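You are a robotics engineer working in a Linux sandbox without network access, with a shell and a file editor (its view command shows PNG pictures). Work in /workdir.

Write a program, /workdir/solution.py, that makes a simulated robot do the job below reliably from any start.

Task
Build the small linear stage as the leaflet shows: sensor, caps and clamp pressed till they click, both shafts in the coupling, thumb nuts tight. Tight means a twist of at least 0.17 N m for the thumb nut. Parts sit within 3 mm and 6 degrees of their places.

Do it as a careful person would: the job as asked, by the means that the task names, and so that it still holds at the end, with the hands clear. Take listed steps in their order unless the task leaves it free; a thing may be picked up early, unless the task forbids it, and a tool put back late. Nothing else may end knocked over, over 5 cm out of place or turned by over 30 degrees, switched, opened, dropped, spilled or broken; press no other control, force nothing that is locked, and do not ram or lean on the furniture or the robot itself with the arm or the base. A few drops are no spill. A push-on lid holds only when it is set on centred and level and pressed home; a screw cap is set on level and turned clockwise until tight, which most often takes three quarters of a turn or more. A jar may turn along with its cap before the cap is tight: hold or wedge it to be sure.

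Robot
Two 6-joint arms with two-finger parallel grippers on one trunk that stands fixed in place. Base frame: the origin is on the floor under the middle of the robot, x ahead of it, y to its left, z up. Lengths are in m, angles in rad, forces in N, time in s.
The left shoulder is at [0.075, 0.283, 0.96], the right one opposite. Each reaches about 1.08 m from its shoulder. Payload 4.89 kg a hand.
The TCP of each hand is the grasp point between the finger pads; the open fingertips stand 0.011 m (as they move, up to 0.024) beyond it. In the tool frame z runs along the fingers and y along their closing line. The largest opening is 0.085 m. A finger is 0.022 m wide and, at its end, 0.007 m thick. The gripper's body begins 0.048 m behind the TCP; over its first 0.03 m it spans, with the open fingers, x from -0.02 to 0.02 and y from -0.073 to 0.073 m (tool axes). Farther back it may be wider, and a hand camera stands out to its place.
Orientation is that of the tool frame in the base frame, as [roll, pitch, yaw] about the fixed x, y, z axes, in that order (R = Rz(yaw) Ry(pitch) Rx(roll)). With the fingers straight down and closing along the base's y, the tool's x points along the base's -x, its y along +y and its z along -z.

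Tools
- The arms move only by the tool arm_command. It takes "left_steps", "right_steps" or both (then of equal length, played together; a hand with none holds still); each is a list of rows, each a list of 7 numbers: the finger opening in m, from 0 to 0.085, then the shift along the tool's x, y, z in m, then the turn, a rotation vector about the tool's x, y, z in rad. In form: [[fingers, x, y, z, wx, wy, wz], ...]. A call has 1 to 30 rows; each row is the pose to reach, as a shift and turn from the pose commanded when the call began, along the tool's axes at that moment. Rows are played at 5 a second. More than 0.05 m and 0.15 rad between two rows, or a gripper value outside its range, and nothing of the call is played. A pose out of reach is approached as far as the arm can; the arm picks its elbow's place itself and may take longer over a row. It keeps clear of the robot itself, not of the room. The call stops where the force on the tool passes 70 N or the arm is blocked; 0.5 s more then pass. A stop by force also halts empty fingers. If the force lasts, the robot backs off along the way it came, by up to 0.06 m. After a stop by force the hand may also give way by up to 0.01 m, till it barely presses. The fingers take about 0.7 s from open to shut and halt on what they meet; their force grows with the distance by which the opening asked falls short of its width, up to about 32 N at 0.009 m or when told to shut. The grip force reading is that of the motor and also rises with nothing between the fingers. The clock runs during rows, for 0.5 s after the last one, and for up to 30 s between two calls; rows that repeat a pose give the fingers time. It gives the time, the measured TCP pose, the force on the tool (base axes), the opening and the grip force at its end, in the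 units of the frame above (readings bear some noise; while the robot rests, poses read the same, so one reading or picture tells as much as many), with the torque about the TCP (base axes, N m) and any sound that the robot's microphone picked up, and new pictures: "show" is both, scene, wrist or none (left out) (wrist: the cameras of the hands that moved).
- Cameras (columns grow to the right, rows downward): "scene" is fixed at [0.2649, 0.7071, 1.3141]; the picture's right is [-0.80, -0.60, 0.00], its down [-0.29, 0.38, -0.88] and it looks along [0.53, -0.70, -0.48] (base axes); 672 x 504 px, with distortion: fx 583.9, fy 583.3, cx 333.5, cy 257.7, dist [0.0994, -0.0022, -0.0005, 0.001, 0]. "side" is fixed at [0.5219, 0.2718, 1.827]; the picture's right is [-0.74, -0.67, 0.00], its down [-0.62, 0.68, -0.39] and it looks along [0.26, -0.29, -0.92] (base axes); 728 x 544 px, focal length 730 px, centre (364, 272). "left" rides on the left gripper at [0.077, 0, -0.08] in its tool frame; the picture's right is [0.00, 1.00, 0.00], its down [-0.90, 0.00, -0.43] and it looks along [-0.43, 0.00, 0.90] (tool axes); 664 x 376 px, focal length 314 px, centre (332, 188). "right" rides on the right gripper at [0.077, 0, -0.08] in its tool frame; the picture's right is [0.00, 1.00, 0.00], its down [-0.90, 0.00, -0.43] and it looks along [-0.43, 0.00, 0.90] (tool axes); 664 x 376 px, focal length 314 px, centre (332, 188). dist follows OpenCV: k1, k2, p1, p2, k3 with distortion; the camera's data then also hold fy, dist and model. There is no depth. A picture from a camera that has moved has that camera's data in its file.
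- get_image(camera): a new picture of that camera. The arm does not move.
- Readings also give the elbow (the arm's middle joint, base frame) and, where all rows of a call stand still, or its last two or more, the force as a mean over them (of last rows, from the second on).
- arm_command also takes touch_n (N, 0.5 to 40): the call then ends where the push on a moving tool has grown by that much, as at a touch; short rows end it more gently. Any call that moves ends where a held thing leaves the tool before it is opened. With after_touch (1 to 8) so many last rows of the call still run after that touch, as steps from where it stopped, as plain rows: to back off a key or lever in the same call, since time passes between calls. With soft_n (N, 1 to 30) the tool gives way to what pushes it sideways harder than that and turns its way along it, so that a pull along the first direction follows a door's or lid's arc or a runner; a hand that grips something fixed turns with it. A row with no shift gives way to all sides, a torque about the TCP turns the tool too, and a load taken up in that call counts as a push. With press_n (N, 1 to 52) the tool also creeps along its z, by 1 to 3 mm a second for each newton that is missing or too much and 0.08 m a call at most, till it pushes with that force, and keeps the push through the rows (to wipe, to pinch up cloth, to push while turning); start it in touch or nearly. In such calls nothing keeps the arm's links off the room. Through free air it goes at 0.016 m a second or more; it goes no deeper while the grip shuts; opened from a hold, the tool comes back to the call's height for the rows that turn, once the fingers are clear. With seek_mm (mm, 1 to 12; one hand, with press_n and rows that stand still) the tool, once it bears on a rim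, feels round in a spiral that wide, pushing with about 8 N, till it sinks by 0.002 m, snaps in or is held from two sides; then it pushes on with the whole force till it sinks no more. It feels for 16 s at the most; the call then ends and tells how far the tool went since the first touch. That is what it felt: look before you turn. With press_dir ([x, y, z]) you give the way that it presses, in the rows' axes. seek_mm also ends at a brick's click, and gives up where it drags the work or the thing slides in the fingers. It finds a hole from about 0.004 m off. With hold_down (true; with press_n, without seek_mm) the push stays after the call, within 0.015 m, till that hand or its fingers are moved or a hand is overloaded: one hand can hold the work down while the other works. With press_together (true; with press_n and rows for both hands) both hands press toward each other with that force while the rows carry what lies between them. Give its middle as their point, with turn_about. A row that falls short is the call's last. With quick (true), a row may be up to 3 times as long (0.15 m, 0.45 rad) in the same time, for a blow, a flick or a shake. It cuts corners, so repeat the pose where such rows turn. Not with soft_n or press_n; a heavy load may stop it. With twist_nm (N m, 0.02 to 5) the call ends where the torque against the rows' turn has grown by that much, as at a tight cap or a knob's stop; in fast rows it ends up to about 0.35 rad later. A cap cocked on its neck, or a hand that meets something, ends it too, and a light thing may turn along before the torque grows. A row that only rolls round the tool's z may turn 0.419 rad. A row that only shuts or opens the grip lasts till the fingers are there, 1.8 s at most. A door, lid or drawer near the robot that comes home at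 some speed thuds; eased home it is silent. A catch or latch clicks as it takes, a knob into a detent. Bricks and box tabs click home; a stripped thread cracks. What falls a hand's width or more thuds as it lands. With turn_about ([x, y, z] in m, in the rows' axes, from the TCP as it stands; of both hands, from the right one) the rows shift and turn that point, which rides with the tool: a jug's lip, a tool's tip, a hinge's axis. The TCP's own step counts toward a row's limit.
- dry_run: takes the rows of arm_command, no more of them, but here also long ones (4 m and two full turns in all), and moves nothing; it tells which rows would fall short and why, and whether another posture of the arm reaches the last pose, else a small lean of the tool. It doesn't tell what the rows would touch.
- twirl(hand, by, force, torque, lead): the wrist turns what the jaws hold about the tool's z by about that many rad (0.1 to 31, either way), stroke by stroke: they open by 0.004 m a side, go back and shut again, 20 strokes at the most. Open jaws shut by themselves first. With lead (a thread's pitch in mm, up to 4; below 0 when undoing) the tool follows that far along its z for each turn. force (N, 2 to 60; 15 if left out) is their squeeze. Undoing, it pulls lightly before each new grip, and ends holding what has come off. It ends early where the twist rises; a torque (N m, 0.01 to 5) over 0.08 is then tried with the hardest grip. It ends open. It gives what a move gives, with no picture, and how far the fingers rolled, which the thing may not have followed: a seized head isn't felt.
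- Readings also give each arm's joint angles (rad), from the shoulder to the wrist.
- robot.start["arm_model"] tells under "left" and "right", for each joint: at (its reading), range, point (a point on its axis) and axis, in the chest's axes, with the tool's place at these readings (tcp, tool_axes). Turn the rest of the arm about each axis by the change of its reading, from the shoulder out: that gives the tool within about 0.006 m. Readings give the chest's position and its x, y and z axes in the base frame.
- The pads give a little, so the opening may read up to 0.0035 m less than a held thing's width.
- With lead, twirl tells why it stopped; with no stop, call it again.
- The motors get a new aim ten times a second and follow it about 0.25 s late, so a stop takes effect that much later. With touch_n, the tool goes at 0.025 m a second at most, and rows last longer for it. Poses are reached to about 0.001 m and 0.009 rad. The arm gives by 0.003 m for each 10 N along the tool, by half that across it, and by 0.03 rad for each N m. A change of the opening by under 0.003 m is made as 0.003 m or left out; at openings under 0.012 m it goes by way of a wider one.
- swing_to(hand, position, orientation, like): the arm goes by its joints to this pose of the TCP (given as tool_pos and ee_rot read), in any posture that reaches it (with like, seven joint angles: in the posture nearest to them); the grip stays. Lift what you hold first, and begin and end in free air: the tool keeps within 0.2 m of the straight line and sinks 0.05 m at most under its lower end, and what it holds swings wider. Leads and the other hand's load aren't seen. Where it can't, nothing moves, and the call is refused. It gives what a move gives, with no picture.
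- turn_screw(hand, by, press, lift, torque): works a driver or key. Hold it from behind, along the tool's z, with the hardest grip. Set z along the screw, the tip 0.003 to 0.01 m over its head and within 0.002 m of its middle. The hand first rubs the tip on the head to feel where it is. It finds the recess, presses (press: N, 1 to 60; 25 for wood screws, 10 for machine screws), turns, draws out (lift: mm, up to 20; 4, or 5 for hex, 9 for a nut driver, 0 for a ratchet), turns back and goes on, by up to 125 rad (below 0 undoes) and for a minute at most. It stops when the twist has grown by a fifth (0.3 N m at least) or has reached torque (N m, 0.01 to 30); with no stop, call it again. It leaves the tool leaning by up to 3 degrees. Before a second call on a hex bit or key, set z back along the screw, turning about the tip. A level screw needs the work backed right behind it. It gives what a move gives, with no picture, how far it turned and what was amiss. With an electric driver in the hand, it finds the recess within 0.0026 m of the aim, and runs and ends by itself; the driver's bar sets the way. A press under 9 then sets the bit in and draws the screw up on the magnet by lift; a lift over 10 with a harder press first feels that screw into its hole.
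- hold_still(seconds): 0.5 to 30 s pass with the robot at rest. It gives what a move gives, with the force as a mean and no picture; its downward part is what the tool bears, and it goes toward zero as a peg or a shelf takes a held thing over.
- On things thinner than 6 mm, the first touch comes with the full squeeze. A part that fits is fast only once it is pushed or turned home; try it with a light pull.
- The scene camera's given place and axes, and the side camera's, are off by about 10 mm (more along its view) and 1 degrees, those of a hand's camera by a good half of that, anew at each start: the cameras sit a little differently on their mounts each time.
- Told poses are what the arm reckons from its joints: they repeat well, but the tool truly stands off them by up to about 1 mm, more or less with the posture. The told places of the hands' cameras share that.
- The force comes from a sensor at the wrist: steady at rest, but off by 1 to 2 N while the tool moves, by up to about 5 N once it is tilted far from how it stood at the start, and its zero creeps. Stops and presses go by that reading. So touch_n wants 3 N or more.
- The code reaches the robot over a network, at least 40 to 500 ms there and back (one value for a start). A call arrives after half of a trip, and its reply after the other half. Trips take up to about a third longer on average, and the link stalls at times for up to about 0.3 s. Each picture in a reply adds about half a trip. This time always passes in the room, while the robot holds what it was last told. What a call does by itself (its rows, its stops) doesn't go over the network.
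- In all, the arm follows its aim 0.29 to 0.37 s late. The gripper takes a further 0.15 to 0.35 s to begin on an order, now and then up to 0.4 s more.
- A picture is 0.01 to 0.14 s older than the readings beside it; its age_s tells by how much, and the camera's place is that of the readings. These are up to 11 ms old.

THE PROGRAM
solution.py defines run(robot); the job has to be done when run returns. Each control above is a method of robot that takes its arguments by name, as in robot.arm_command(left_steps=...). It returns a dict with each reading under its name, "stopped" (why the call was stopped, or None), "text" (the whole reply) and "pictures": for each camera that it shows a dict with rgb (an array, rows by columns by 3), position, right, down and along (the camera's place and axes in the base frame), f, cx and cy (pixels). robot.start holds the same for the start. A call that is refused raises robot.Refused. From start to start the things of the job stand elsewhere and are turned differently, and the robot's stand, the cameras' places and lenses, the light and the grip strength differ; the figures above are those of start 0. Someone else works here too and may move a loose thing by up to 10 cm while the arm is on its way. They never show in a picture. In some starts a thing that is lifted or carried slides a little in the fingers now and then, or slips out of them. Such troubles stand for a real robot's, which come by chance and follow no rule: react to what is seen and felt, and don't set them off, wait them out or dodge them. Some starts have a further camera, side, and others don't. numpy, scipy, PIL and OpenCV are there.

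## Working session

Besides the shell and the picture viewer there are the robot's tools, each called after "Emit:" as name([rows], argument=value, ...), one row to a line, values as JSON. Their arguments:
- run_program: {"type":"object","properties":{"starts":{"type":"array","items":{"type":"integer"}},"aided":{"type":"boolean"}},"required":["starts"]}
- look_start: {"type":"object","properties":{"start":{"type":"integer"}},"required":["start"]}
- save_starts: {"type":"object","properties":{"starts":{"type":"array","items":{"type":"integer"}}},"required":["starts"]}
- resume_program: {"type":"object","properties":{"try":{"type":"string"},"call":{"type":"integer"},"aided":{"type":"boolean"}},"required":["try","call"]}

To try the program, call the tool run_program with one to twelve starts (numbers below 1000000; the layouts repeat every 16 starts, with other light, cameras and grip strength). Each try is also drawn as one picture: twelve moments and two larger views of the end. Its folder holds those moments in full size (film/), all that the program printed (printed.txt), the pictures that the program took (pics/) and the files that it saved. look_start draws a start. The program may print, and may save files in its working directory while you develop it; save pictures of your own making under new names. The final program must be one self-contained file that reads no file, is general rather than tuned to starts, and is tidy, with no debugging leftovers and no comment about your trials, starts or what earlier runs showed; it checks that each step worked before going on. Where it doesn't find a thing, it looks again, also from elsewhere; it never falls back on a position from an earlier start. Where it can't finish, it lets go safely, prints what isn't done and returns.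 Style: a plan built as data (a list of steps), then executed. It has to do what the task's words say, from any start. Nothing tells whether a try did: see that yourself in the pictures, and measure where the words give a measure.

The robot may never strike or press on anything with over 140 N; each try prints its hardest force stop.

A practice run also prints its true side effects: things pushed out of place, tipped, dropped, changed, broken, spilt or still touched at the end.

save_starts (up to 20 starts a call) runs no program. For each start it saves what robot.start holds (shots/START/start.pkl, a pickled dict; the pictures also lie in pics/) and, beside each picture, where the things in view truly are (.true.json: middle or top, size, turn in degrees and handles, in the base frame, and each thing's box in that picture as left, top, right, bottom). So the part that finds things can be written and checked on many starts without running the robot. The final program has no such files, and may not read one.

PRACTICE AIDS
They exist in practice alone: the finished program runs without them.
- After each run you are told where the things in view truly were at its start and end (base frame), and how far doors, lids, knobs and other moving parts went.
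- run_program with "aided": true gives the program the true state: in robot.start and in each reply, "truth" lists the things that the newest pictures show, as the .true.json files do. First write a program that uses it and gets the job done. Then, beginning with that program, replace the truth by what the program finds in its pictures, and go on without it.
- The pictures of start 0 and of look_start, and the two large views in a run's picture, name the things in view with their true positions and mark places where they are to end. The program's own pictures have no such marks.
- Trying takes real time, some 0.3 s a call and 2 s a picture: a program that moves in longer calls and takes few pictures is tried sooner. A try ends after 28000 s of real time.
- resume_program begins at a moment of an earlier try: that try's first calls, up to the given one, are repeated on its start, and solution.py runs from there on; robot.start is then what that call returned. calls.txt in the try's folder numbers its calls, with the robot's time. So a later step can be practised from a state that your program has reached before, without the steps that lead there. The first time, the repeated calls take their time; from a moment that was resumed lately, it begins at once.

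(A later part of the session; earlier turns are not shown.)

```bash
cd /workdir && cat dev/src/30_arm.py dev/src/40_cell.py
```

```text
# ---------------------------------------------------------------- arms

CAMERA_LEAN = np.arcsin(0.431)
GIVE = 0.6 * MM


class Arm:
    """An arm's geometry, in the posture that it has at the start."""

    def __init__(self, model, chest):
        points, axes = np.array(model["point"]) + chest, np.array(model["axis"])
        tcp, across = np.array(model["tcp"]) + chest, axes[1]
        self.base = points[0]
        self.upper, self.fore = (np.linalg.norm(np.cross(points[a] - points[b], across)) for a, b in ((3, 1), (4, 3)))
        self.hand = np.linalg.norm(np.cross(tcp - points[5], axes[5]))
        wrist = points[5] + axes[5] * (axes[5] @ (tcp - points[5]))
        self.wrist = np.linalg.norm(np.cross(wrist - points[4], across))
        self.aside = (wrist - self.base) @ across

    def posture(self, tool):
        """The arm's heading, its spare reach, the roll of its last joint, and the three wrist joints' places."""
        third = tool[:3, 3] - self.hand * tool[:3, 2]
        x, y, _ = third - self.base
        heading = np.arctan2(y, x) - np.arcsin(np.clip(self.aside / np.hypot(x, y), -1, 1))
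        across = np.array([-np.sin(heading), np.cos(heading), 0])
        ahead = unit(np.cross(tool[:3, 2], across))
        second = third - self.wrist * ahead
        first = second - self.aside * across
        spare = self.upper + self.fore - np.linalg.norm(first - self.base)
        roll = np.arctan2(-tool[:3, 1] @ ahead, -tool[:3, 0] @ ahead)
        return heading, spare, roll, np.array([first, second, third])

    def reaches(self, tool, spare=0.012):
        _, left, roll, _ = self.posture(tool)
        return left > spare and abs(roll) < 160 * DEG

    def split(self, tool):
        """A tool pose as the arguments of downward(), with the yaw counted the way that the wrist can turn."""
        heading = self.posture(tool)[0]
        *_, z, w = Rotation.from_matrix((tool @ inverse(DOWN))[:3, :3]).as_quat()
        yaw = heading + (2 * np.arctan2(z, w) - heading + np.pi) % (2 * np.pi) - np.pi
        return np.r_[tool[:3, 3], yaw, turn_of(pose(turn=-yaw * Z) @ tool @ inverse(DOWN))]


class Hand:
    """One arm's motions, readings and camera. aim is the commanded pose, tool the measured one."""

    def __init__(self, robot, name):
        self.robot, self.name = robot, name
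        self.arm = Arm(robot.start["arm_model"][name], np.array(robot.start["chest position"]))
        self.home = downward((0.55, 1.25 * self.arm.base[1], TABLE_Z + 0.3))
        self.told_mount = pose((0.077, 0, -0.08), -CAMERA_LEAN * Y) @ pose(turn=QUARTER * Z)
        self.mount = self.told_mount
        self.offset = np.zeros(3)
        self.table_colour = None
        self.grip = OPEN
        self.load = self.held = None
        self.note(robot.start)
        self.look()
        self.aim = self.tool

    def note(self, reply):
        """Takes the readings from a reply."""
        self.tool = pose(reply[f"{self.name}_tool_pos"] + self.offset,
                         Rotation.from_euler("xyz", reply[f"{self.name}_ee_rot"]).as_rotvec())
        self.opening = reply[f"{self.name}_grip_width"]
        self.stopped = reply.get("stopped") or ""
        self.heard = str(reply.get("heard") or "")
        if self.load:
            self.load.place = self.tool @ self.held

    def look(self):
        picture = self.robot.get_image(camera=self.name)["pictures"][self.name]
        axes = Rotation.from_matrix(np.c_[picture["right"], picture["down"], picture["along"]])
        tool = pose(picture["position"], axes.as_rotvec()) @ inverse(self.told_mount)
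        self.offset = self.offset + tool[:3, 3] - self.tool[:3, 3]
        self.tool = tool
        return View(self, picture, tool, self.opening)

    def play(self, poses, **options):
        """Plays tool poses as the rows of one call. Returns whether the call was stopped."""
        steps = [inverse(self.aim) @ goal for goal in poses]
        rows = [[float(value) for value in (self.grip, *step[:3, 3], *turn_of(step))] for step in steps]
        self.note(self.robot.arm_command(**{f"{self.name}_steps": rows}, **options))
        if "on the row's line" in self.stopped:
            way = unit(poses[-1][:3, 3] - self.aim[:3, 3])
            nearest = min(poses, key=lambda row: gap(row, self.tool))
            self.aim = shifted(nearest, way * (way @ (self.tool[:3, 3] - nearest[:3, 3])))
        else:
            self.aim = self.tool if self.stopped else poses[-1]
        if self.load and self.opening < 5 * MM:
            name, self.load = self.load.kind.name, None
            raise Trouble(f"the {name} slipped out of the fingers")
        return bool(self.stopped)

    def route(self, goals, step):
        """The poses, a row apart, on the straight legs through these goals."""
        poses, start = [], self.arm.split(self.aim)
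        for goal in goals:
            change = self.arm.split(goal) - start
            turn = abs(change[3]) + np.linalg.norm(change[4:])
            count = int(max(np.linalg.norm(change[:3]) / step, turn / 0.14)) + 1
            for share in np.arange(1, count + 1) / count:
                row = start + share * change
                poses.append(downward(row[:3], row[3], row[4:]))
            start = start + change
        return poses

    def move(self, *goals, step=0.012):
        """Moves through the goals, in free air."""
        poses = self.route(goals, step)
        for first in range(0, len(poses), 20):
            if self.play(poses[first:first + 20]):
                raise Trouble(f"the {self.name} arm was stopped: {self.stopped}")

    def push(self, shift, force, step=1.5 * MM):
        """Moves straight until the push has grown by this force, and eases off there. Returns whether it has."""
        count = min(int(np.linalg.norm(shift) / step) + 1, 30)
        return self.play([shifted(self.aim, shift * (row + 1) / count) for row in range(count)], touch_n=force)

        self.grip = min(opening, OPEN)
        self.play([self.aim])

    def release(self):
        """Opens the fingers a little and draws them back."""
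        self.load = None
        self.set_grip(self.opening + 9 * MM)
        self.move(shifted(self.aim, -0.035 * self.aim[:3, 2]))
        if gap(self.aim, self.tool)[0] > 1.2 * MM:
            self.aim = self.tool


# ---------------------------------------------------------------- the table and the ways across it

SURE = 0.42
CRUISE = TABLE_Z + 0.1
LOOKOUTS = {"right": ((0.70, -0.55, 0), (0.86, -0.50, 12), (0.80, -0.17, 12), (0.68, -0.15, 0)),
            "left": ((0.68, 0.33, 0), (0.84, 0.40, 12), (0.80, 0.10, 12))}


def lowest(shape, place):
    return carry(place, shape.corners)[:, 2].min()


class Cell:
    """The two hands and what is known of the things on the table."""

    def __init__(self, robot, parts):
        self.hands = [Hand(robot, name) for name in LOOKOUTS]
        self.things = {name: Thing(KINDS[name.split()[-1]]) for name in ("bed", "leaflet", "rest", *parts)}
        self.bed = self.things["bed"]
        self.top = None

    def bodies(self, *but):
        """The (shape, pose) pairs of the things whose places are known."""
        return [thing.body for thing in self.things.values() if thing.place is not None and thing not in but]

    def put_bed(self, place):
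        """Notes the bed's pose, and with it that of the parts on it."""
        self.bed.place = place
        for thing in self.things.values():
            if thing.seat is not None:
                thing.place = place @ thing.seat

    def free(self, hand, tool, opening, margin, *but):
        """Whether the hand reaches this pose and stays that far from the table and the things."""
        if not hand.arm.reaches(tool) or lowest(gripper(opening), tool) < TABLE_Z + margin:
            return False
        wrist = hand.arm.posture(tool)[3]
        return wrist[:, 2].min() > TABLE_Z + 0.09 and not any(
            touches((gripper(opening), tool), (shape, place), margin)
            or shape.distance(carry(inverse(place), wrist)).min() < 0.07 for shape, place in self.bodies(*but))

    def passable(self, hand, goals):
        """Whether the hand and its load get through these goals; the room they need shrinks toward both ends."""
        for tool in hand.route(goals, 0.015):
            margin = min(0.012, 0.25 * min(gap(tool, end)[0] for end in (hand.aim, goals[-1])) - 0.01)
            if not self.free(hand, tool, max(hand.grip, hand.opening), margin, hand.load):
                return False
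            if hand.load and any(touches((hand.load.kind.shape, tool @ hand.held), body, margin)
                                 for body in self.bodies(hand.load)):
                return False
        return True

    def raised(self, hand, tool, height=CRUISE, back=0.0):
        """A pose lifted till hand and load are at this height, and drawn back at least as far as its reach needs."""
        bottom = lowest(gripper(hand.opening), tool)
        if hand.load:
            bottom = min(bottom, lowest(hand.load.kind.shape, tool @ hand.held))
        tool = shifted(tool, max(height - bottom, 0) * Z - back * X)
        inward = unit((hand.arm.base - hand.arm.posture(tool)[3][0]) * (1, 1, 0))
        return shifted(tool, inward * 1.2 * max(0.018 - hand.arm.posture(tool)[1], 0))

    def travel(self, hand, goal):
        """Parks the other hand, and takes this one up, across and down to the goal."""
        for other in self.hands:
            if other is not hand and goal is not hand.home and gap(other.aim, other.home)[0] > 0.02:
                self.travel(other, other.home)
        backs = sorted(product((0, 0.1, 0.22), repeat=2), key=sum)
        for height, (first, second) in product((CRUISE, CRUISE + 0.05), backs):
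            goals = [self.raised(hand, hand.aim, height), self.raised(hand, hand.aim, height, first),
                     self.raised(hand, goal, height, second), self.raised(hand, goal, height), goal]
            if self.passable(hand, goals):
                return hand.move(*goals, step=0.025 if hand.load else 0.04)
        raise Trouble(f"the {hand.name} hand finds no free way")

    def vantage(self, thing, round_by=0.0):
        """A hand and a pose from which its camera sees the thing from near by."""
        shape, place = thing.body
        middle = carry(place, (shape.low + shape.high) / 2)
        hands = sorted(self.hands, key=lambda hand: np.linalg.norm(middle - hand.arm.base))
        for farther, hand, yaw, lean in product((0, 0.06, 0.14), hands, (0, -30, 30), range(0, 40, 8)):
            tool = downward(middle, yaw * DEG + round_by, -lean * DEG * Y)
            camera = tool @ hand.mount
            tool = shifted(tool, middle - camera[:3, 3] - (0.21 + 0.4 * shape.radius + farther) * camera[:3, 2])
            if self.free(hand, tool, OPEN, 0.02, thing):
                return hand, tool
        raise Trouble(f"there is no place from which to see the {thing.kind.name}")

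    def look_round(self, hand):
        """The views from all of a hand's lookouts."""
        views, hand.grip = [], OPEN
        for x, y, lean in LOOKOUTS[hand.name]:
            self.travel(hand, downward((x, y, TABLE_Z + 0.32), 0, -lean * DEG * Y))
            views.append(hand.look())
        return views

    def spot(self, thing, views, within=2.0):
        """Searches the views for a thing, lying any way, near its last place. Returns whether it was found."""
        kind, (low, high) = thing.kind, self.top
        if thing.place is not None:
            low, high = np.maximum(low, thing.place[:2, 3] - within), np.minimum(high, thing.place[:2, 3] + within)
        riders = [other for other in self.things.values() if other.seat is not None and thing is self.bed]
        upright = [kind.resting(floor=floor) for floor in {kind.floor, 0.0}]
        found = []
        for rests in (upright, [kind.resting(turn) for turn in kind.tumbles]):
            found = sorted(found + detect(kind, rests, views, (low, high), self.bodies(thing, *riders)), key=first_of)
            if found and found[-1][0] > 0.6:
                break
        if not found or found[-1][0] < (0.3 if riders else SURE):
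            return False
        thing.place = found[-1][1]
        self.put_bed(self.bed.place)
        return True

    def survey(self):
        """Finds the table, the things on it and the true places of the hands' cameras."""
        views = {hand: self.look_round(hand) for hand in self.hands}
        everything = sum(views.values(), [])
        for hand in self.hands:
            find_pads(hand, views[hand])
            calibrate(hand, views[hand], [])
        self.top = table_top(everything)
        things = sorted(self.things.values(), key=lambda thing: list(KINDS).index(thing.kind.name))
        steady = [thing for thing in things if self.spot(thing, everything) and thing.kind.shape is not LEAFLET]
        for hand in self.hands:
            calibrate(hand, views[hand], steady)
        for thing in things:
            if thing.place is None:
                any(self.spot(thing, [view]) for view in reversed(everything))

    def review(self, view, *but):
        """Looks for each loose thing that this view should show, and does not, near where it was."""
        for thing in self.things.values():
            if thing.place is None or thing.seat is not None or thing in but or thing.kind.shape is LEAFLET:
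                continue
            shape, others = thing.kind.shape, self.bodies(thing)
            if any(edge.share > 0.4 for edge in outlines([view], *thing.body, others)):
                if judge(shape, fit(*thing.body, [view], others), [view], others) < 0.25:
                    self.spot(thing, [view], within=0.13)

    def inspect(self, thing, round_by=0.0):
        """Looks at a thing's last place from near by. Returns whether it is there, now measured closely."""
        for _ in range(3):
            hand, tool = self.vantage(thing, round_by)
            hand.grip = OPEN
            self.travel(hand, tool)
            view = hand.look()
            self.review(view, thing)
            score, place = best_way_round(thing.kind, thing.place, [view], self.bodies(thing))
            if score > SURE:
                thing.place = place
                self.put_bed(self.bed.place)
                return True
            if not self.spot(thing, [view], within=0.3):
                break
        return False

    def find(self, thing):
        """Finds a loose thing: where it was last, else from the lookouts."""
        if thing.place is not None and any(self.inspect(thing, turn * DEG) for turn in (0, 70, -70)):
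            return
        for hand in self.hands:
            if self.spot(thing, self.look_round(hand)) and self.inspect(thing):
                return
        thing.place = None
        raise Trouble(f"the {thing.kind.name} is nowhere to be seen")
```

```bash
cd /workdir && cat dev/src/50_grasp.py dev/src/60_steps.py; cat dev/trace.py dev/mk.sh
```

```text
# ---------------------------------------------------------------- picking up and laying down

SPARE_OPENING = 12 * MM
IN_FINGERS = np.array([0.002, 0.0005, 0.0004, 0.004, 0.03, 0.006])
SLID_IN_FINGERS = np.array([0.006, 0.0005, 0.006, 0.01, 0.2, 0.01])


def lean_of(tool):
    return np.arccos(np.clip(-tool[2, 2], -1, 1))


def holds(cell, thing, place, choices, lean_cost, most_lean=62 * DEG):
    """The free ways to hold a thing at a place, cheapest first: (cost, hand, grasp, tool) from such choices."""
    poses, found = place @ np.array(thing.kind.symmetries), []
    for cost, hand, grasp, *_ in choices:
        tools = poses @ grasp.tool
        for tool in tools[(-tools[:, 2, 2] > np.cos(most_lean)) & (abs(tools[:, 2, 1]) < 0.2)]:
            _, spare, roll, _ = hand.arm.posture(tool)
            if spare > 0.024:
                found.append((cost + lean_cost * lean_of(tool) ** 2 + 0.02 * roll ** 2, hand, grasp, tool))
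    for cost, hand, grasp, tool in sorted(found, key=first_of):
        opening = grasp.width + SPARE_OPENING
        if all(cell.free(hand, shifted(tool, -back * tool[:3, 2]), opening, margin, thing)
               for back, margin in ((0, 1.2 * MM), (0.02, 2 * MM), (0.05, 4 * MM))):
            yield cost, hand, grasp, tool


def clear_spots(cell, thing):
    """A few well separated places on the table with much room round them."""
    low, high = cell.top
    grid = np.stack(np.meshgrid(np.arange(low[0] + 0.07, low[0] + 0.3, 0.02), np.arange(low[1] + 0.1, high[1] - 0.1, 0.02),
                                TABLE_Z + 4 * MM), -1).reshape(-1, 3)
    room = np.min([shape.distance(carry(inverse(place), grid)) for shape, place in cell.bodies(thing)], 0)
    room = np.minimum(room, grid[:, 0] - low[0])
    spots = []
    for index in np.argsort(abs(grid[:, 1]) / 20 - np.minimum(room, 0.1)):
        if room[index] > 0.04 and all(np.linalg.norm(grid[index] - spot) > 0.1 for spot in spots):
            spots.append(grid[index])
    return [spot * (1, 1, 0) for spot in spots[:7]]


def plan_grasp(cell, thing, goal, most_lean):
    """The hand, grasp and tool pose to take a thing with, and the tool pose to lay it down at first, if need be."""
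    kind = thing.kind
    choices = [(grasp.cost, hand, grasp) for hand in cell.hands for grasp in kind.grasps]
    starts = list(holds(cell, thing, thing.place, choices, 1.5))
    ends = list(holds(cell, thing, goal, [choice for choice in choices if choice[2].fits], 15, most_lean))
    if not starts or not ends:
        raise Trouble(f"no hand gets at the {kind.name}" + ("'s place" if starts else ""))
    starts, ends = (list({hold[1:3]: hold for hold in reversed(found)}.values()) for found in (starts, ends))
    plans = [(start[0] + end[0], *start[1:], None) for start in starts for end in ends if start[1:3] == end[1:3]]
    if not plans or min(plans, key=first_of)[0] > 0.8 + min(ends, key=first_of)[0]:
        upright = max((thing.place @ symmetry)[2, 2] for symmetry in kind.symmetries)
        rests = [kind.resting(turn) for turn in ([(0, 0, 0)] if upright > -0.5 else kind.tumbles[:-1])]
        for spot, yaw, rest in product(clear_spots(cell, thing), range(0, 360, 30), rests):
            stop = pose(spot, yaw * DEG * Z) @ rest
            if any(touches((kind.shape, stop), body, 0.02) for body in cell.bodies(thing)):
                continue
            down = next(holds(cell, thing, stop, starts, 1.5), None)
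            onward = next(holds(cell, thing, stop, ends, 1.5), None) if upright > -0.5 else (0,)
            if down and onward:
                start = next(start for start in starts if start[1:3] == down[1:3])
                way = gap(thing.place, stop)[0] + gap(stop, goal)[0] - gap(thing.place, goal)[0]
                plans.append((0.8 + down[0] + onward[0] + way, *start[1:], down[3]))
    if not plans:
        raise Trouble(f"there is no way to bring the {kind.name} to its place")
    return min(plans, key=first_of)[1:]


def pick_up(cell, thing, hand, grasp, tool):
    """Takes a thing, after a last look at it from just above."""
    shape, held = thing.kind.shape, inverse(tool) @ thing.place
    hand.grip = min(grasp.width + SPARE_OPENING, OPEN)
    cell.travel(hand, shifted(tool, -0.05 * tool[:3, 2]))
    views, others = [hand.look()], cell.bodies(thing)
    place = fit(*thing.body, views, others)
    if judge(shape, place, views, others) < 0.25 or gap(place, thing.place)[0] > 5 * MM:
        raise Trouble(f"the {thing.kind.name} is no longer where it was")
    thing.place = shifted(thing.place, (place[:3, 3] - thing.place[:3, 3]) * (1, 1, 0))
    tool = thing.place @ inverse(held)
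    hand.move(shifted(tool, -0.045 * tool[:3, 2]))
    if hand.push(0.045 * tool[:3, 2], 6, step=4 * MM):
        hand.move(shifted(tool, -0.05 * tool[:3, 2]))
        raise Trouble(f"the fingers met something on their way to the {thing.kind.name}")
    hand.set_grip(0)
    if abs(hand.opening - grasp.width) > 3.5 * MM:
        hand.release()
        raise Trouble(f"the fingers did not close on the {thing.kind.name} as they should")
    hand.load, hand.held = thing, shifted(inverse(grasp.tool), (inverse(hand.tool) @ tool)[:3, 3] * (1, 0, 1))
    hand.move(shifted(hand.aim, 0.025 * Z), step=6 * MM)


def measure_load(cell, hand, view):
    """Measures how the load sits in the fingers."""
    thing = hand.load
    shape, others, expected = thing.kind.shape, cell.bodies(thing), hand.tool @ hand.held
    place = fit(shape, expected, [view], others, IN_FINGERS, hand.tool[:3, :3])
    found = [(judge(shape, place, [view], others) + 0.15, place)]
    for x, z, turn in ((0, 0, 0), *product((-5, 0, 5), (0, 5), (-12, 0, 12))):
        start = hand.tool @ nudged(hand.held, np.array([x * MM, 0, z * MM, 0, turn * DEG, 0]))
        place = fit(shape, start, [view], others, SLID_IN_FINGERS, hand.tool[:3, :3], reach=10)
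        found.append((judge(shape, place, [view], others), place))
        if max(found, key=first_of)[0] > 0.6:
            break
    score, thing.place = max(found, key=first_of)
    hand.held = inverse(hand.tool) @ thing.place
    return score


def lay_down(cell, hand, place):
    """Sets the load down at a place on the table and lets go."""
    cell.travel(hand, shifted(place, 0.03 * Z) @ inverse(hand.held))
    measure_load(cell, hand, hand.look())
    hand.move(shifted(place, 0.01 * Z) @ inverse(hand.held))
    hand.push(-0.016 * Z, 3)
    hand.load.place = place
    hand.release()


def lay_aside(cell, hand):
    """Lays the load down, much as it is held, at the nearest clear spot."""
    thing, stops = hand.load, []
    kind = thing.kind
    for spot, yaw, turn in product(clear_spots(cell, thing), range(0, 360, 30), [(0, 0, 0), *kind.tumbles]):
        rest = pose(spot, yaw * DEG * Z) @ kind.resting(turn)
        tool = min((rest @ symmetry @ inverse(hand.held) for symmetry in kind.symmetries), key=lean_of)
        stops.append((np.dot(gap(tool, hand.aim), (1, 0.2)) + lean_of(tool) + 2 * any(turn), tool))
    for _, tool in sorted(stops, key=first_of):
        if cell.free(hand, tool, hand.opening + SPARE_OPENING, 0, thing) and not any(
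                touches((kind.shape, tool @ hand.held), body, 0.015) for body in cell.bodies(thing)):
            return lay_down(cell, hand, tool @ hand.held)
    raise Trouble(f"there is no room to lay down the {kind.name}")


def fetch(cell, thing, seat, most_lean):
    """Gets a thing into a hand that can bring it to its seat on the bed, laying it down between where need be."""
    for _ in range(5):
        cell.find(thing)
        hand, grasp, tool, stop = plan_grasp(cell, thing, cell.bed.place @ seat, most_lean)
        pick_up(cell, thing, hand, grasp, tool)
        if stop is None:
            return hand
        lay_down(cell, hand, stop @ inverse(grasp.tool))
    raise Trouble(f"the {thing.kind.name} could not be taken the right way")


# ---------------------------------------------------------------- fitting the parts

TRIES = 3
BED_SEEN_AGAIN = np.array([0.005, 0.005, 0.0005, 0.002, 0.002, 0.03])
IN_PLACE = np.array([0.003, 0.003, 0.001, 0.02, 0.02, 0.05])


@dataclass(frozen=True)
class Step:
    """A part, how it is fitted, its seat on the bed, and how far above and before the seat it starts (mm)."""
    part: str
    action: object
    place: tuple
    above: float
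    before: float = 0
    most_lean: float = 32 * DEG

    @property
    def seat(self):
        return pose(np.array(self.place) * MM)


def measure_bed(cell, view):
    """Measures the bed's pose anew. Returns whether the view shows it near where it was."""
    others = cell.bodies(cell.bed)
    for reach in (6, 14):
        place = fit(*cell.bed.body, [view], others, BED_SEEN_AGAIN, reach=reach)
        if judge(BED, place, [view], others) > 0.35:
            cell.put_bed(place)
            return True
    return False


def seat_for(cell, hand, step):
    """The step's seat, turned the way that suits the hand's hold on the part."""
    def awkward(seat):
        tool = cell.bed.place @ seat @ inverse(hand.held)
        return 10 * lean_of(tool) + abs(hand.arm.posture(tool)[2])

    seats = sorted((step.seat @ symmetry for symmetry in hand.load.kind.symmetries), key=awkward)
    for seat in seats:
        tool = cell.bed.place @ seat @ inverse(hand.held)
        if lean_of(tool) < step.most_lean + 5 * DEG and cell.free(hand, tool, hand.opening + SPARE_OPENING, 0, hand.load):
            return seat
    raise Trouble(f"the hand cannot bring the {step.part} to its place as it holds it")


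def line_up(cell, hand, start):
    """Brings the load to a pose over the bed, measuring both in the same pictures."""
    tool = cell.bed.place @ start @ inverse(hand.held)
    if gap(tool, hand.aim)[0] > 5 * MM:
        cell.travel(hand, cell.raised(hand, tool))
    for _ in range(4):
        view = hand.look()
        measure_load(cell, hand, view)
        if not measure_bed(cell, view):
            raise Trouble("the bed is no longer where it was")
        tool = cell.bed.place @ start @ inverse(hand.held)
        if not cell.passable(hand, [tool]):
            raise Trouble("the way down to the bed is not free")
        off = gap(tool, hand.aim)[0]
        hand.move(tool)
        if off < 1.5 * MM:
            return
    raise Trouble(f"the {hand.load.kind.name} does not stay in line")


def short_of(cell, hand, seat):
    """How far the load still is from a seat, along the bed's axes."""
    return seat[:3, 3] - (inverse(cell.bed.place) @ hand.tool @ hand.held)[:3, 3]


def lower(cell, hand, seat, force):
    """Pushes the load down toward a seat with this force. Returns how high over it the load stays."""
    hand.push((short_of(cell, hand, seat)[2] - force * GIVE - 2 * MM) * Z, force)
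    return -short_of(cell, hand, seat)[2]


def set_on(cell, hand, seat):
    """Lets the load down onto its seat."""
    return any(lower(cell, hand, seat, force) < 1.5 * MM for force in (5, 8, 10))


def click_in(cell, hand, seat):
    """Presses the load down till it clicks."""
    clicked = False
    for force in (8, 26, 36):
        height = lower(cell, hand, seat, force)
        clicked |= "snap" in hand.heard or "click" in hand.heard
        if clicked and height < 1.5 * MM:
            return True
    return False


def slide_on(cell, hand, seat):
    """Lets the load down to the height of the screw and slides it along the bed."""
    hand.push(short_of(cell, hand, seat)[2] * Z, 4)
    start = hand.aim
    for force in (3, 4, 5):
        hand.push(short_of(cell, hand, seat)[0] * cell.bed.place[:3, 0], force, step=MM)
        if short_of(cell, hand, seat)[0] < MM:
            return True
    hand.move(start, step=3 * MM)
    return False


def screw_on(cell, hand, seat):
    """Sets a thumb nut on its stud and turns it till it is tight."""
    lower(cell, hand, seat, 4)
    hand.load = None
    for _ in range(4):
        hand.note(hand.robot.twirl(hand=hand.name, by=31, force=20, torque=0.25, lead=1.0))
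        hand.aim, hand.grip = hand.tool, hand.opening
        if hand.stopped:
            return True
    raise Trouble("the nut does not come tight")


def check_seat(cell, hand, thing, seat):
    """Looks at a part that was let go, and notes it as fitted if it sits where it should."""
    view = hand.look()
    thing.place = cell.bed.place @ seat
    if not measure_bed(cell, view):
        cell.find(cell.bed)
    others = cell.bodies(thing)
    thing.place = fit(thing.kind.shape, cell.bed.place @ seat, [view], others, IN_PLACE)
    distance, angle = gap(thing.place, cell.bed.place @ seat)
    if judge(*thing.body, [view], others) < 0.3 or distance > 2.2 * MM or angle > 4 * DEG:
        raise Trouble(f"the {thing.kind.name} does not sit in its place")
    thing.seat = inverse(cell.bed.place) @ thing.place


def carry_out(cell, step):
    """Fetches a step's part, fits it, feeling round a little if it does not go in, and checks its seat."""
    thing = cell.things[step.part]
    hand = fetch(cell, thing, step.seat, step.most_lean)
    seat = seat_for(cell, hand, step)
    for first, second in ((0, 0), (0, 0), (1, 0), (-1, 0), (0, 1), (0, -1)):
        aim = shifted(seat, 1.2 * MM * (first * (Z if step.before else X) + second * Y))
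        line_up(cell, hand, shifted(aim, np.array([-step.before, 0, step.above]) * MM))
        start = hand.aim
        if step.action(cell, hand, aim):
            hand.release()
            return check_seat(cell, hand, thing, seat)
        hand.move(start, step=4 * MM)
    raise Trouble(f"the {step.part} does not go into its place")


def clear_hands(cell):
    """Lays down whatever is held, on a clear spot of the table."""
    for hand in cell.hands:
        if hand.load:
            lay_aside(cell, hand)


def see_through(cell, step):
    """Tries a step till it is done. Returns None then, else the last trouble."""
    last = None
    for _ in range(TRIES):
        try:
            clear_hands(cell)
            if last or cell.bed.place is None:
                cell.find(cell.bed)
            return carry_out(cell, step)
        except Trouble as trouble:
            last = trouble
    return last


PLAN = [
    Step("sensor", click_in, (*SOCKET, 35), above=13),
    Step("carriage", set_on, (54, 0, 21), above=12),
    Step("screw", set_on, (54, 0, 46), above=28),
    Step("first cap", click_in, (BLOCKS_X[0], 0, 58.4), above=13),
    Step("second cap", click_in, (BLOCKS_X[1], 0, 58.4), above=13),
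    Step("coupling", slide_on, (-64.5, 0, 46), above=2, before=20),
    Step("motor", slide_on, (-116, 0, 46), above=56, before=19),
    Step("clamp", click_in, (POSTS_X, 0, 75), above=13),
    Step("plate", set_on, (54, 0, 63), above=21),
    Step("first nut", screw_on, (36, -20, 77), above=11, most_lean=2 * DEG),
    Step("second nut", screw_on, (72, 20, 77), above=11, most_lean=2 * DEG),
]


def run(robot):
    cell = Cell(robot, [step.part for step in PLAN])
    cell.survey()
    for step in PLAN:
        trouble = see_through(cell, step)
        if trouble:
            print(f"Not done: {step.part}: {trouble}")
            break
    clear_hands(cell)
    for hand in cell.hands:
        cell.travel(hand, hand.home)

# ======================= DEV TRACE
import builtins as _b, pickle as _pk, re as _re, time as _t, traceback as _tb, sys as _sys
_log=open('log.txt','w'); _shots=open('shots.pk','wb')
def log(*a): _b.print(*a,file=_log,flush=True)
def print(*a): log('PRINT',*a); _b.print(*a)
np.set_printoptions(suppress=True,linewidth=220,precision=1)
_TK={'stage bed':'bed','small carriage':'carriage','lead screw':'screw','stepper motor':'motor','shaft coupling':'coupling','stage plate':'plate','limit sensor':'sensor','bearing cap':'cap','motor clamp':'clamp','thumb nut':'nut','parts rest':'rest','leaflet':'leaflet'}
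def _tp(t):
    n=t['name']; T=pose(t['centre'],t['yaw']*DEG*Z)
    return T@pose({'stage bed':(0,0,-.038),'small carriage':(0,0,-.0265),'lead screw':(.003,0,0),'stepper motor':(-.008,0,0),'parts rest':(0,0,-.008),'leaflet':(0,0,-.133)}.get(n,(0,0,0)))
def _p(T): return 'None' if T is None else f'{T[:3,3]*1000}{turn_of(T)/DEG}'
class _W:
    cell=None; truth=None; n=0; pic=0
    def __init__(s,r): s.r=r; s.start=r.start; s.Refused=r.Refused
    def __getattr__(s,n):
        def f(**k):
            o=getattr(s.r,n)(**k); _W.n+=1; _W.o=o
            if o.get('truth'): _W.truth=o['truth']
            opt={a:b for a,b in k.items() if 'steps' not in a}
            if n!='get_image' and (opt or o['stopped'] or o.get('heard')):
                h=k.get('hand') or ('left' if 'left_steps' in k else 'right')
                ex={a:o[a] for a in o if not _re.match(r'(left|right|chest|time_s|truth|text|stopped|pictures)',a)}
                st=o['stopped'] and _re.sub(r'\((left|right) hand\): the force on the tool changed.*','touch',o['stopped'])
                if st or ex or opt.get('touch_n')!=6: log('      #',_W.n,h[0],opt,'F',o[h+'_wrist_force'],'M',o[h+'_moment'],'w',o[h+'_grip_width'],st,ex or '')
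            return o
        return f
def _tr(thing):
    c=[t for t in _W.truth or [] if _TK[t['name']]==thing.kind.name]
    if not c or thing.place is None: return ''
    t=min(c,key=lambda t:gap(_tp(t),thing.place)[0]); b=[_tp(t) for t in _W.truth if t['name']=='stage bed']
    return f" | true err {(thing.place[:3,3]-_tp(t)[:3,3])*1000} tilt {t['tilt']}"+(f" on bed {carry(inverse(b[0]),_tp(t)[:3,3])*1000}" if b and thing.kind.name!='bed' else '')
def _wrap(owner,name,after=None,before=None):
    g=globals(); f=getattr(owner,name) if owner else g.get(name)
    if f is None: return
    def w(*a,**k):
        if before: before(*a,**k)
        r=f(*a,**k)
        if after: after(r,*a,**k)
        return r
    setattr(owner,name,w) if owner else g.__setitem__(name,w)
def _look(v,h):
    p=dict(_W.o['pictures'][h.name]); p['rgb']=cv2.imencode('.png',p['rgb'])[1]; c=_W.cell
    _pk.dump(dict(hand=h.name,pic=p,tool=v.tool,opening=v.opening,truth=_W.o.get('truth'),mount=h.mount,colour=h.table_colour,call=_W.n,tag=_sys._getframe(2).f_code.co_name,
        things=c and {n:(h.tool@h.held if t is h.load else t.place,t.seat) for n,t in c.things.items()},load=c and [n for n,t in c.things.items() if t is h.load],top=c and c.top),_shots); _shots.flush(); v.n=_W.pic; _W.pic+=1
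_J=[0]
def _rel(T): return _p(inverse(_W.cell.bed.place)@T)
_wrap(Hand,'look',_look)
_wrap(None,'judge',lambda r,*a:_J.__setitem__(0,round(float(r),2)))
_wrap(Cell,'survey',lambda r,c:log('survey',*[_p(inverse(h.told_mount)@h.mount) for h in c.hands],'missing',[n for n,t in c.things.items() if t.place is None],'bed',_p(c.bed.place)),lambda c:setattr(_W,'cell',c))
_wrap(Cell,'spot',lambda r,c,t,v,within=2:len(v)<7 and log('   spot',t.kind.name,r,_p(t.place),'pics',[x.n for x in v],_tr(t)))
_wrap(Cell,'inspect',lambda r,c,t,*a:log('   inspect',t.kind.name,r,_p(t.place),'pic',_W.pic-1,_tr(t)))
_wrap(None,'plan_grasp',lambda r,*a:log('   grasp',r[0].name,'w',r[1].width,'cost',r[1].cost,'lean',round(lean_of(r[2])/DEG),'roll',round(r[0].arm.posture(r[2])[2]/DEG),'stop',r[3] is not None and (r[3][:3,3]*1000,round(lean_of(r[3])/DEG))))
_H=[0]
_wrap(None,'measure_load',lambda r,c,h,v:log('   load pic',v.n,'score',r and round(r,2),'d',(h.held[:3,3]-_H[0][:3,3])*1000,turn_of(h.held@inverse(_H[0]))/DEG,'w',h.opening,_tr(h.load)),lambda c,h,v:_H.__setitem__(0,h.held))
_wrap(None,'measure_bed',lambda r,c,v:log('   bed',r,_J[0],'d',_p(inverse(_H[0])@c.bed.place),_tr(c.bed)),lambda c,v:_H.__setitem__(0,c.bed.place))
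_wrap(Hand,'push',lambda r,h,*a,**k:h.load and log('      at',_rel(h.load.place)))
_wrap(None,'check_seat',lambda r,c,h,t,s:log('   SEATED',t.kind.name,_J[0],_p(t.seat@inverse(s)@pose(s[:3,3])),'pic',_W.pic-1,_tr(t)))
_wrap(None,'carry_out',None,lambda c,s,*a:log('STEP',s.part,'call',_W.n,'cpu',round(_t.process_time())))
_wrap(Trouble,'__init__',lambda r,s,m:log('TROUBLE',m,'score',_J[0],'pic',_W.pic-1,'call',_W.n))
_run=run
def run(robot):
    try: _run(_W(robot))
    except Exception: log(_tb.format_exc()); _b.print('EXC',_tb.format_exc().splitlines()[-1])
    log('END cpu',round(_t.process_time()))
cd /workdir; cat dev/src/*.py dev/trace.py $1 > solution.py; python3 -c "compile(open('solution.py').read(),'s','exec')"
```

```bash
cd /workdir; ls runs/010_start2; grep -n -E "STEP|SEATED|TROUBLE|PRINT" runs/010_start2/log.txt | cut -c1-220
```

```text
calls.txt
film
film.png
log.txt
pics
printed.txt
shots.pk
solution.py
2:STEP sensor call 18 cpu 30
14:   SEATED sensor 0.79 [121.1 -27.3  35.7][-0.6 -0.1  0.6] pic 13  | true err [-1.2 -0.1 -1.1] tilt 0 on bed [120.1 -27.2  35. ]
15:STEP carriage call 37 cpu 32
25:   SEATED carriage 0.84 [54.   0.2 20.7][-0.3  0.2  0.2] pic 18  | true err [-0.7  0.7 -1.7] tilt 0 on bed [54.   0.1 20.5]
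26:STEP screw call 54 cpu 34
36:   SEATED screw 0.71 [54.1 -0.1 46.7][-0.8  0.5  0.2] pic 23  | true err [-0.5  0.7  0.8] tilt 2 on bed [54.  -0.8 46. ]
37:STEP first cap call 72 cpu 36
49:   SEATED cap 0.91 [-37.    0.8  57.6][0.5 0.2 0. ] pic 28  | true err [-1.1 -0.3 -1.1] tilt 0 on bed [-37.    0.3  59. ]
50:STEP second cap call 94 cpu 39
65:   SEATED cap 0.89 [159.    0.5  57.6][0.4 0.  0.4] pic 36  | true err [-0.3  0.3 -3.5] tilt 0 on bed [159.1  -0.6  59. ]
66:STEP coupling call 126 cpu 43
92:   SEATED coupling 0.76 [-64.5  -0.5  46.8][-0.  -2.6  0.4] pic 42  | true err [-0.8  1.1  2.2] tilt 87 on bed [-63.1  -0.8  45. ]
93:STEP motor call 155 cpu 48
109:   SEATED motor 0.36 [-114.5    0.5   46.3][ 0.  -0.6 -2. ] pic 47  | true err [-1.  -2.1 -6.2] tilt 11 on bed [-116.1    0.2   53. ]
110:STEP clamp call 179 cpu 50
171:TROUBLE the clamp does not go into its place score 0.67 pic 60 call 234
176:STEP clamp call 243 cpu 55
235:TROUBLE the clamp does not go into its place score 0.68 pic 74 call 297
240:STEP clamp call 306 cpu 59
297:TROUBLE the clamp does not go into its place score 0.66 pic 87 call 358
298:PRINT Not done: clamp: the clamp does not go into its place
```

```bash
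cd /workdir && for s in 0 1; do echo == $s; grep -n -E "STEP|SEATED|TROUBLE|PRINT" runs/010_start$s/log.txt | cut -c1-200; done
```

```text
== 0
2:STEP sensor call 18 cpu 29
14:   SEATED sensor 0.76 [121.  -27.   35.7][-0.3 -0.2 -0.2] pic 13  | true err [-0.5  0.4  0.3] tilt 0 on bed [122.  -25.8  35. ]
15:STEP carriage call 37 cpu 32
25:   SEATED carriage 0.8 [53.7  0.3 20.7][ 0.2  0.2 -0.1] pic 18  | true err [-0.2  0.4  0.3] tilt 0 on bed [54.   0.9 20.5]
26:STEP screw call 55 cpu 33
36:   SEATED screw 0.65 [53.6 -0.2 47.2][ 1.   0.7 -0.2] pic 23  | true err [-0.3  0.5  1.1] tilt 2 on bed [54.   0.8 46. ]
37:STEP first cap call 76 cpu 35
47:   SEATED cap 0.87 [-36.9   1.   57.9][0.2 0.2 0.1] pic 28  | true err [ 0.5 -0.4 -1.2] tilt 0 on bed [-37.   -0.3  59. ]
48:STEP second cap call 93 cpu 37
65:   SEATED cap 0.86 [159.1   0.2  58.2][ 0.3  0.3 -0.1] pic 36  | true err [ 0.  -0.  -1.7] tilt 0 on bed [159.    1.6  59. ]
66:STEP coupling call 126 cpu 40
82:   SEATED coupling 0.8 [-63.9  -0.2  46.6][ 0.  -2.4  0.3] pic 41  | true err [0.6 0.3 1.9] tilt 87 on bed [-63.   -0.2  45. ]
83:STEP motor call 147 cpu 45
97:   SEATED motor 0.9 [-116.3   -0.1   45.9][-0.1 -0.2 -0.3] pic 46  | true err [ 1.1 -0.7 -0.4] tilt 0 on bed [-116.    -0.8   46. ]
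98:STEP clamp call 168 cpu 46
110:   SEATED clamp 0.92 [-111.1    0.2   75.7][ 0.  -0.  -0.2] pic 51  | true err [ 1.4 -0.8  0.4] tilt 0 on bed [-111.    -0.9   75. ]
111:STEP plate call 186 cpu 49
126:TROUBLE the plate does not sit in its place score 0.9 pic 59 call 220
128:STEP plate call 222 cpu 52
154:   SEATED plate 0.89 [54.3  0.2 61.6][0.1 0.  0.2] pic 67  | true err [ 0.8  0.2 -1.5] tilt 0 on bed [55.  -0.1 63. ]
155:STEP first nut call 250 cpu 54
168:TROUBLE the nut does not sit in its place score 0.74 pic 72 call 271
170:STEP first nut call 273 cpu 56
175:TROUBLE the bed is no longer where it was score 0.28 pic 76 call 283
177:TROUBLE the right arm was stopped: stopped in row 13 (right hand): the force on the tool passed its limit at 70 N (the readings are from after the stop); the commanded pose is now the measured one
178:PRINT Not done: first nut: the right arm was stopped: stopped in row 13 (right hand): the force on the tool passed its limit at 70 N (the readings are from after the stop); the commanded pose is n
181:TROUBLE the right arm was stopped: stopped in row 3 (right hand): the force on the tool passed its limit at 88 N (the readings are from after the stop); the commanded pose is now the measured one 
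== 1
2:STEP sensor call 18 cpu 30
14:   SEATED sensor 0.8 [121.  -27.3  35.8][-0.4  0.1  0.1] pic 13  | true err [ 0.5 -0.8  0.1] tilt 0 on bed [121.  -27.6  35. ]
15:STEP carriage call 37 cpu 32
25:   SEATED carriage 0.84 [54.3  0.  20.6][ 0.2  0.2 -0. ] pic 18  | true err [ 0.9 -0.9 -0.2] tilt 0 on bed [53.9 -0.3 20.5]
26:STEP screw call 54 cpu 34
78:   SEATED screw 0.64 [54.8  0.1 46.2][ 1.6  1.1 -0.3] pic 31  | true err [ 0.2 -0.8 -0.9] tilt 2 on bed [55.   0.1 46. ]
79:STEP first cap call 107 cpu 38
87:TROUBLE the hand cannot bring the first cap to its place as it holds it score 0.9 pic 36 call 131
92:STEP first cap call 139 cpu 44
104:   SEATED cap 0.9 [-36.8   0.4  57.9][ 0.4 -0.   0. ] pic 43  | true err [-0.1  1.6 -0.9] tilt 0 on bed [-36.7  -0.   59. ]
105:STEP second cap call 160 cpu 47
122:   SEATED cap 0.89 [159.    0.2  57.8][ 0.2 -0.1  0.2] pic 51  | true err [ 0.3 -1.1 -1.8] tilt 0 on bed [158.9  -0.3  59. ]
123:STEP coupling call 193 cpu 50
155:   SEATED coupling 0.7 [-63.8  -0.3  47.2][ 0.  -2.9  0.8] pic 58  | true err [-0.2  1.3  2.4] tilt 87 on bed [-63.2   0.1  45. ]
156:STEP motor call 228 cpu 55
170:   SEATED motor 0.84 [-116.8   -0.2   45.5][-0.2 -0.4  0.1] pic 63  | true err [ 0.7  0.4 -0.6] tilt 0 on bed [-117.    -0.2   46. ]
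171:STEP clamp call 247 cpu 56
188:   SEATED clamp 0.87 [-111.2   -0.2   75.7][-0.3  0.   0. ] pic 71  | true err [-0.3  0.7  1. ] tilt 0 on bed [-111.     0.2   75. ]
189:STEP plate call 280 cpu 60
196:TROUBLE the bed is no longer where it was score 0.34 pic 75 call 293
201:STEP plate call 301 cpu 62
208:TROUBLE the bed is no longer where it was score 0.34 pic 81 call 316
213:STEP plate call 324 cpu 64
220:TROUBLE the bed is no longer where it was score 0.35 pic 87 call 339
221:PRINT Not done: plate: the bed is no longer where it was
```

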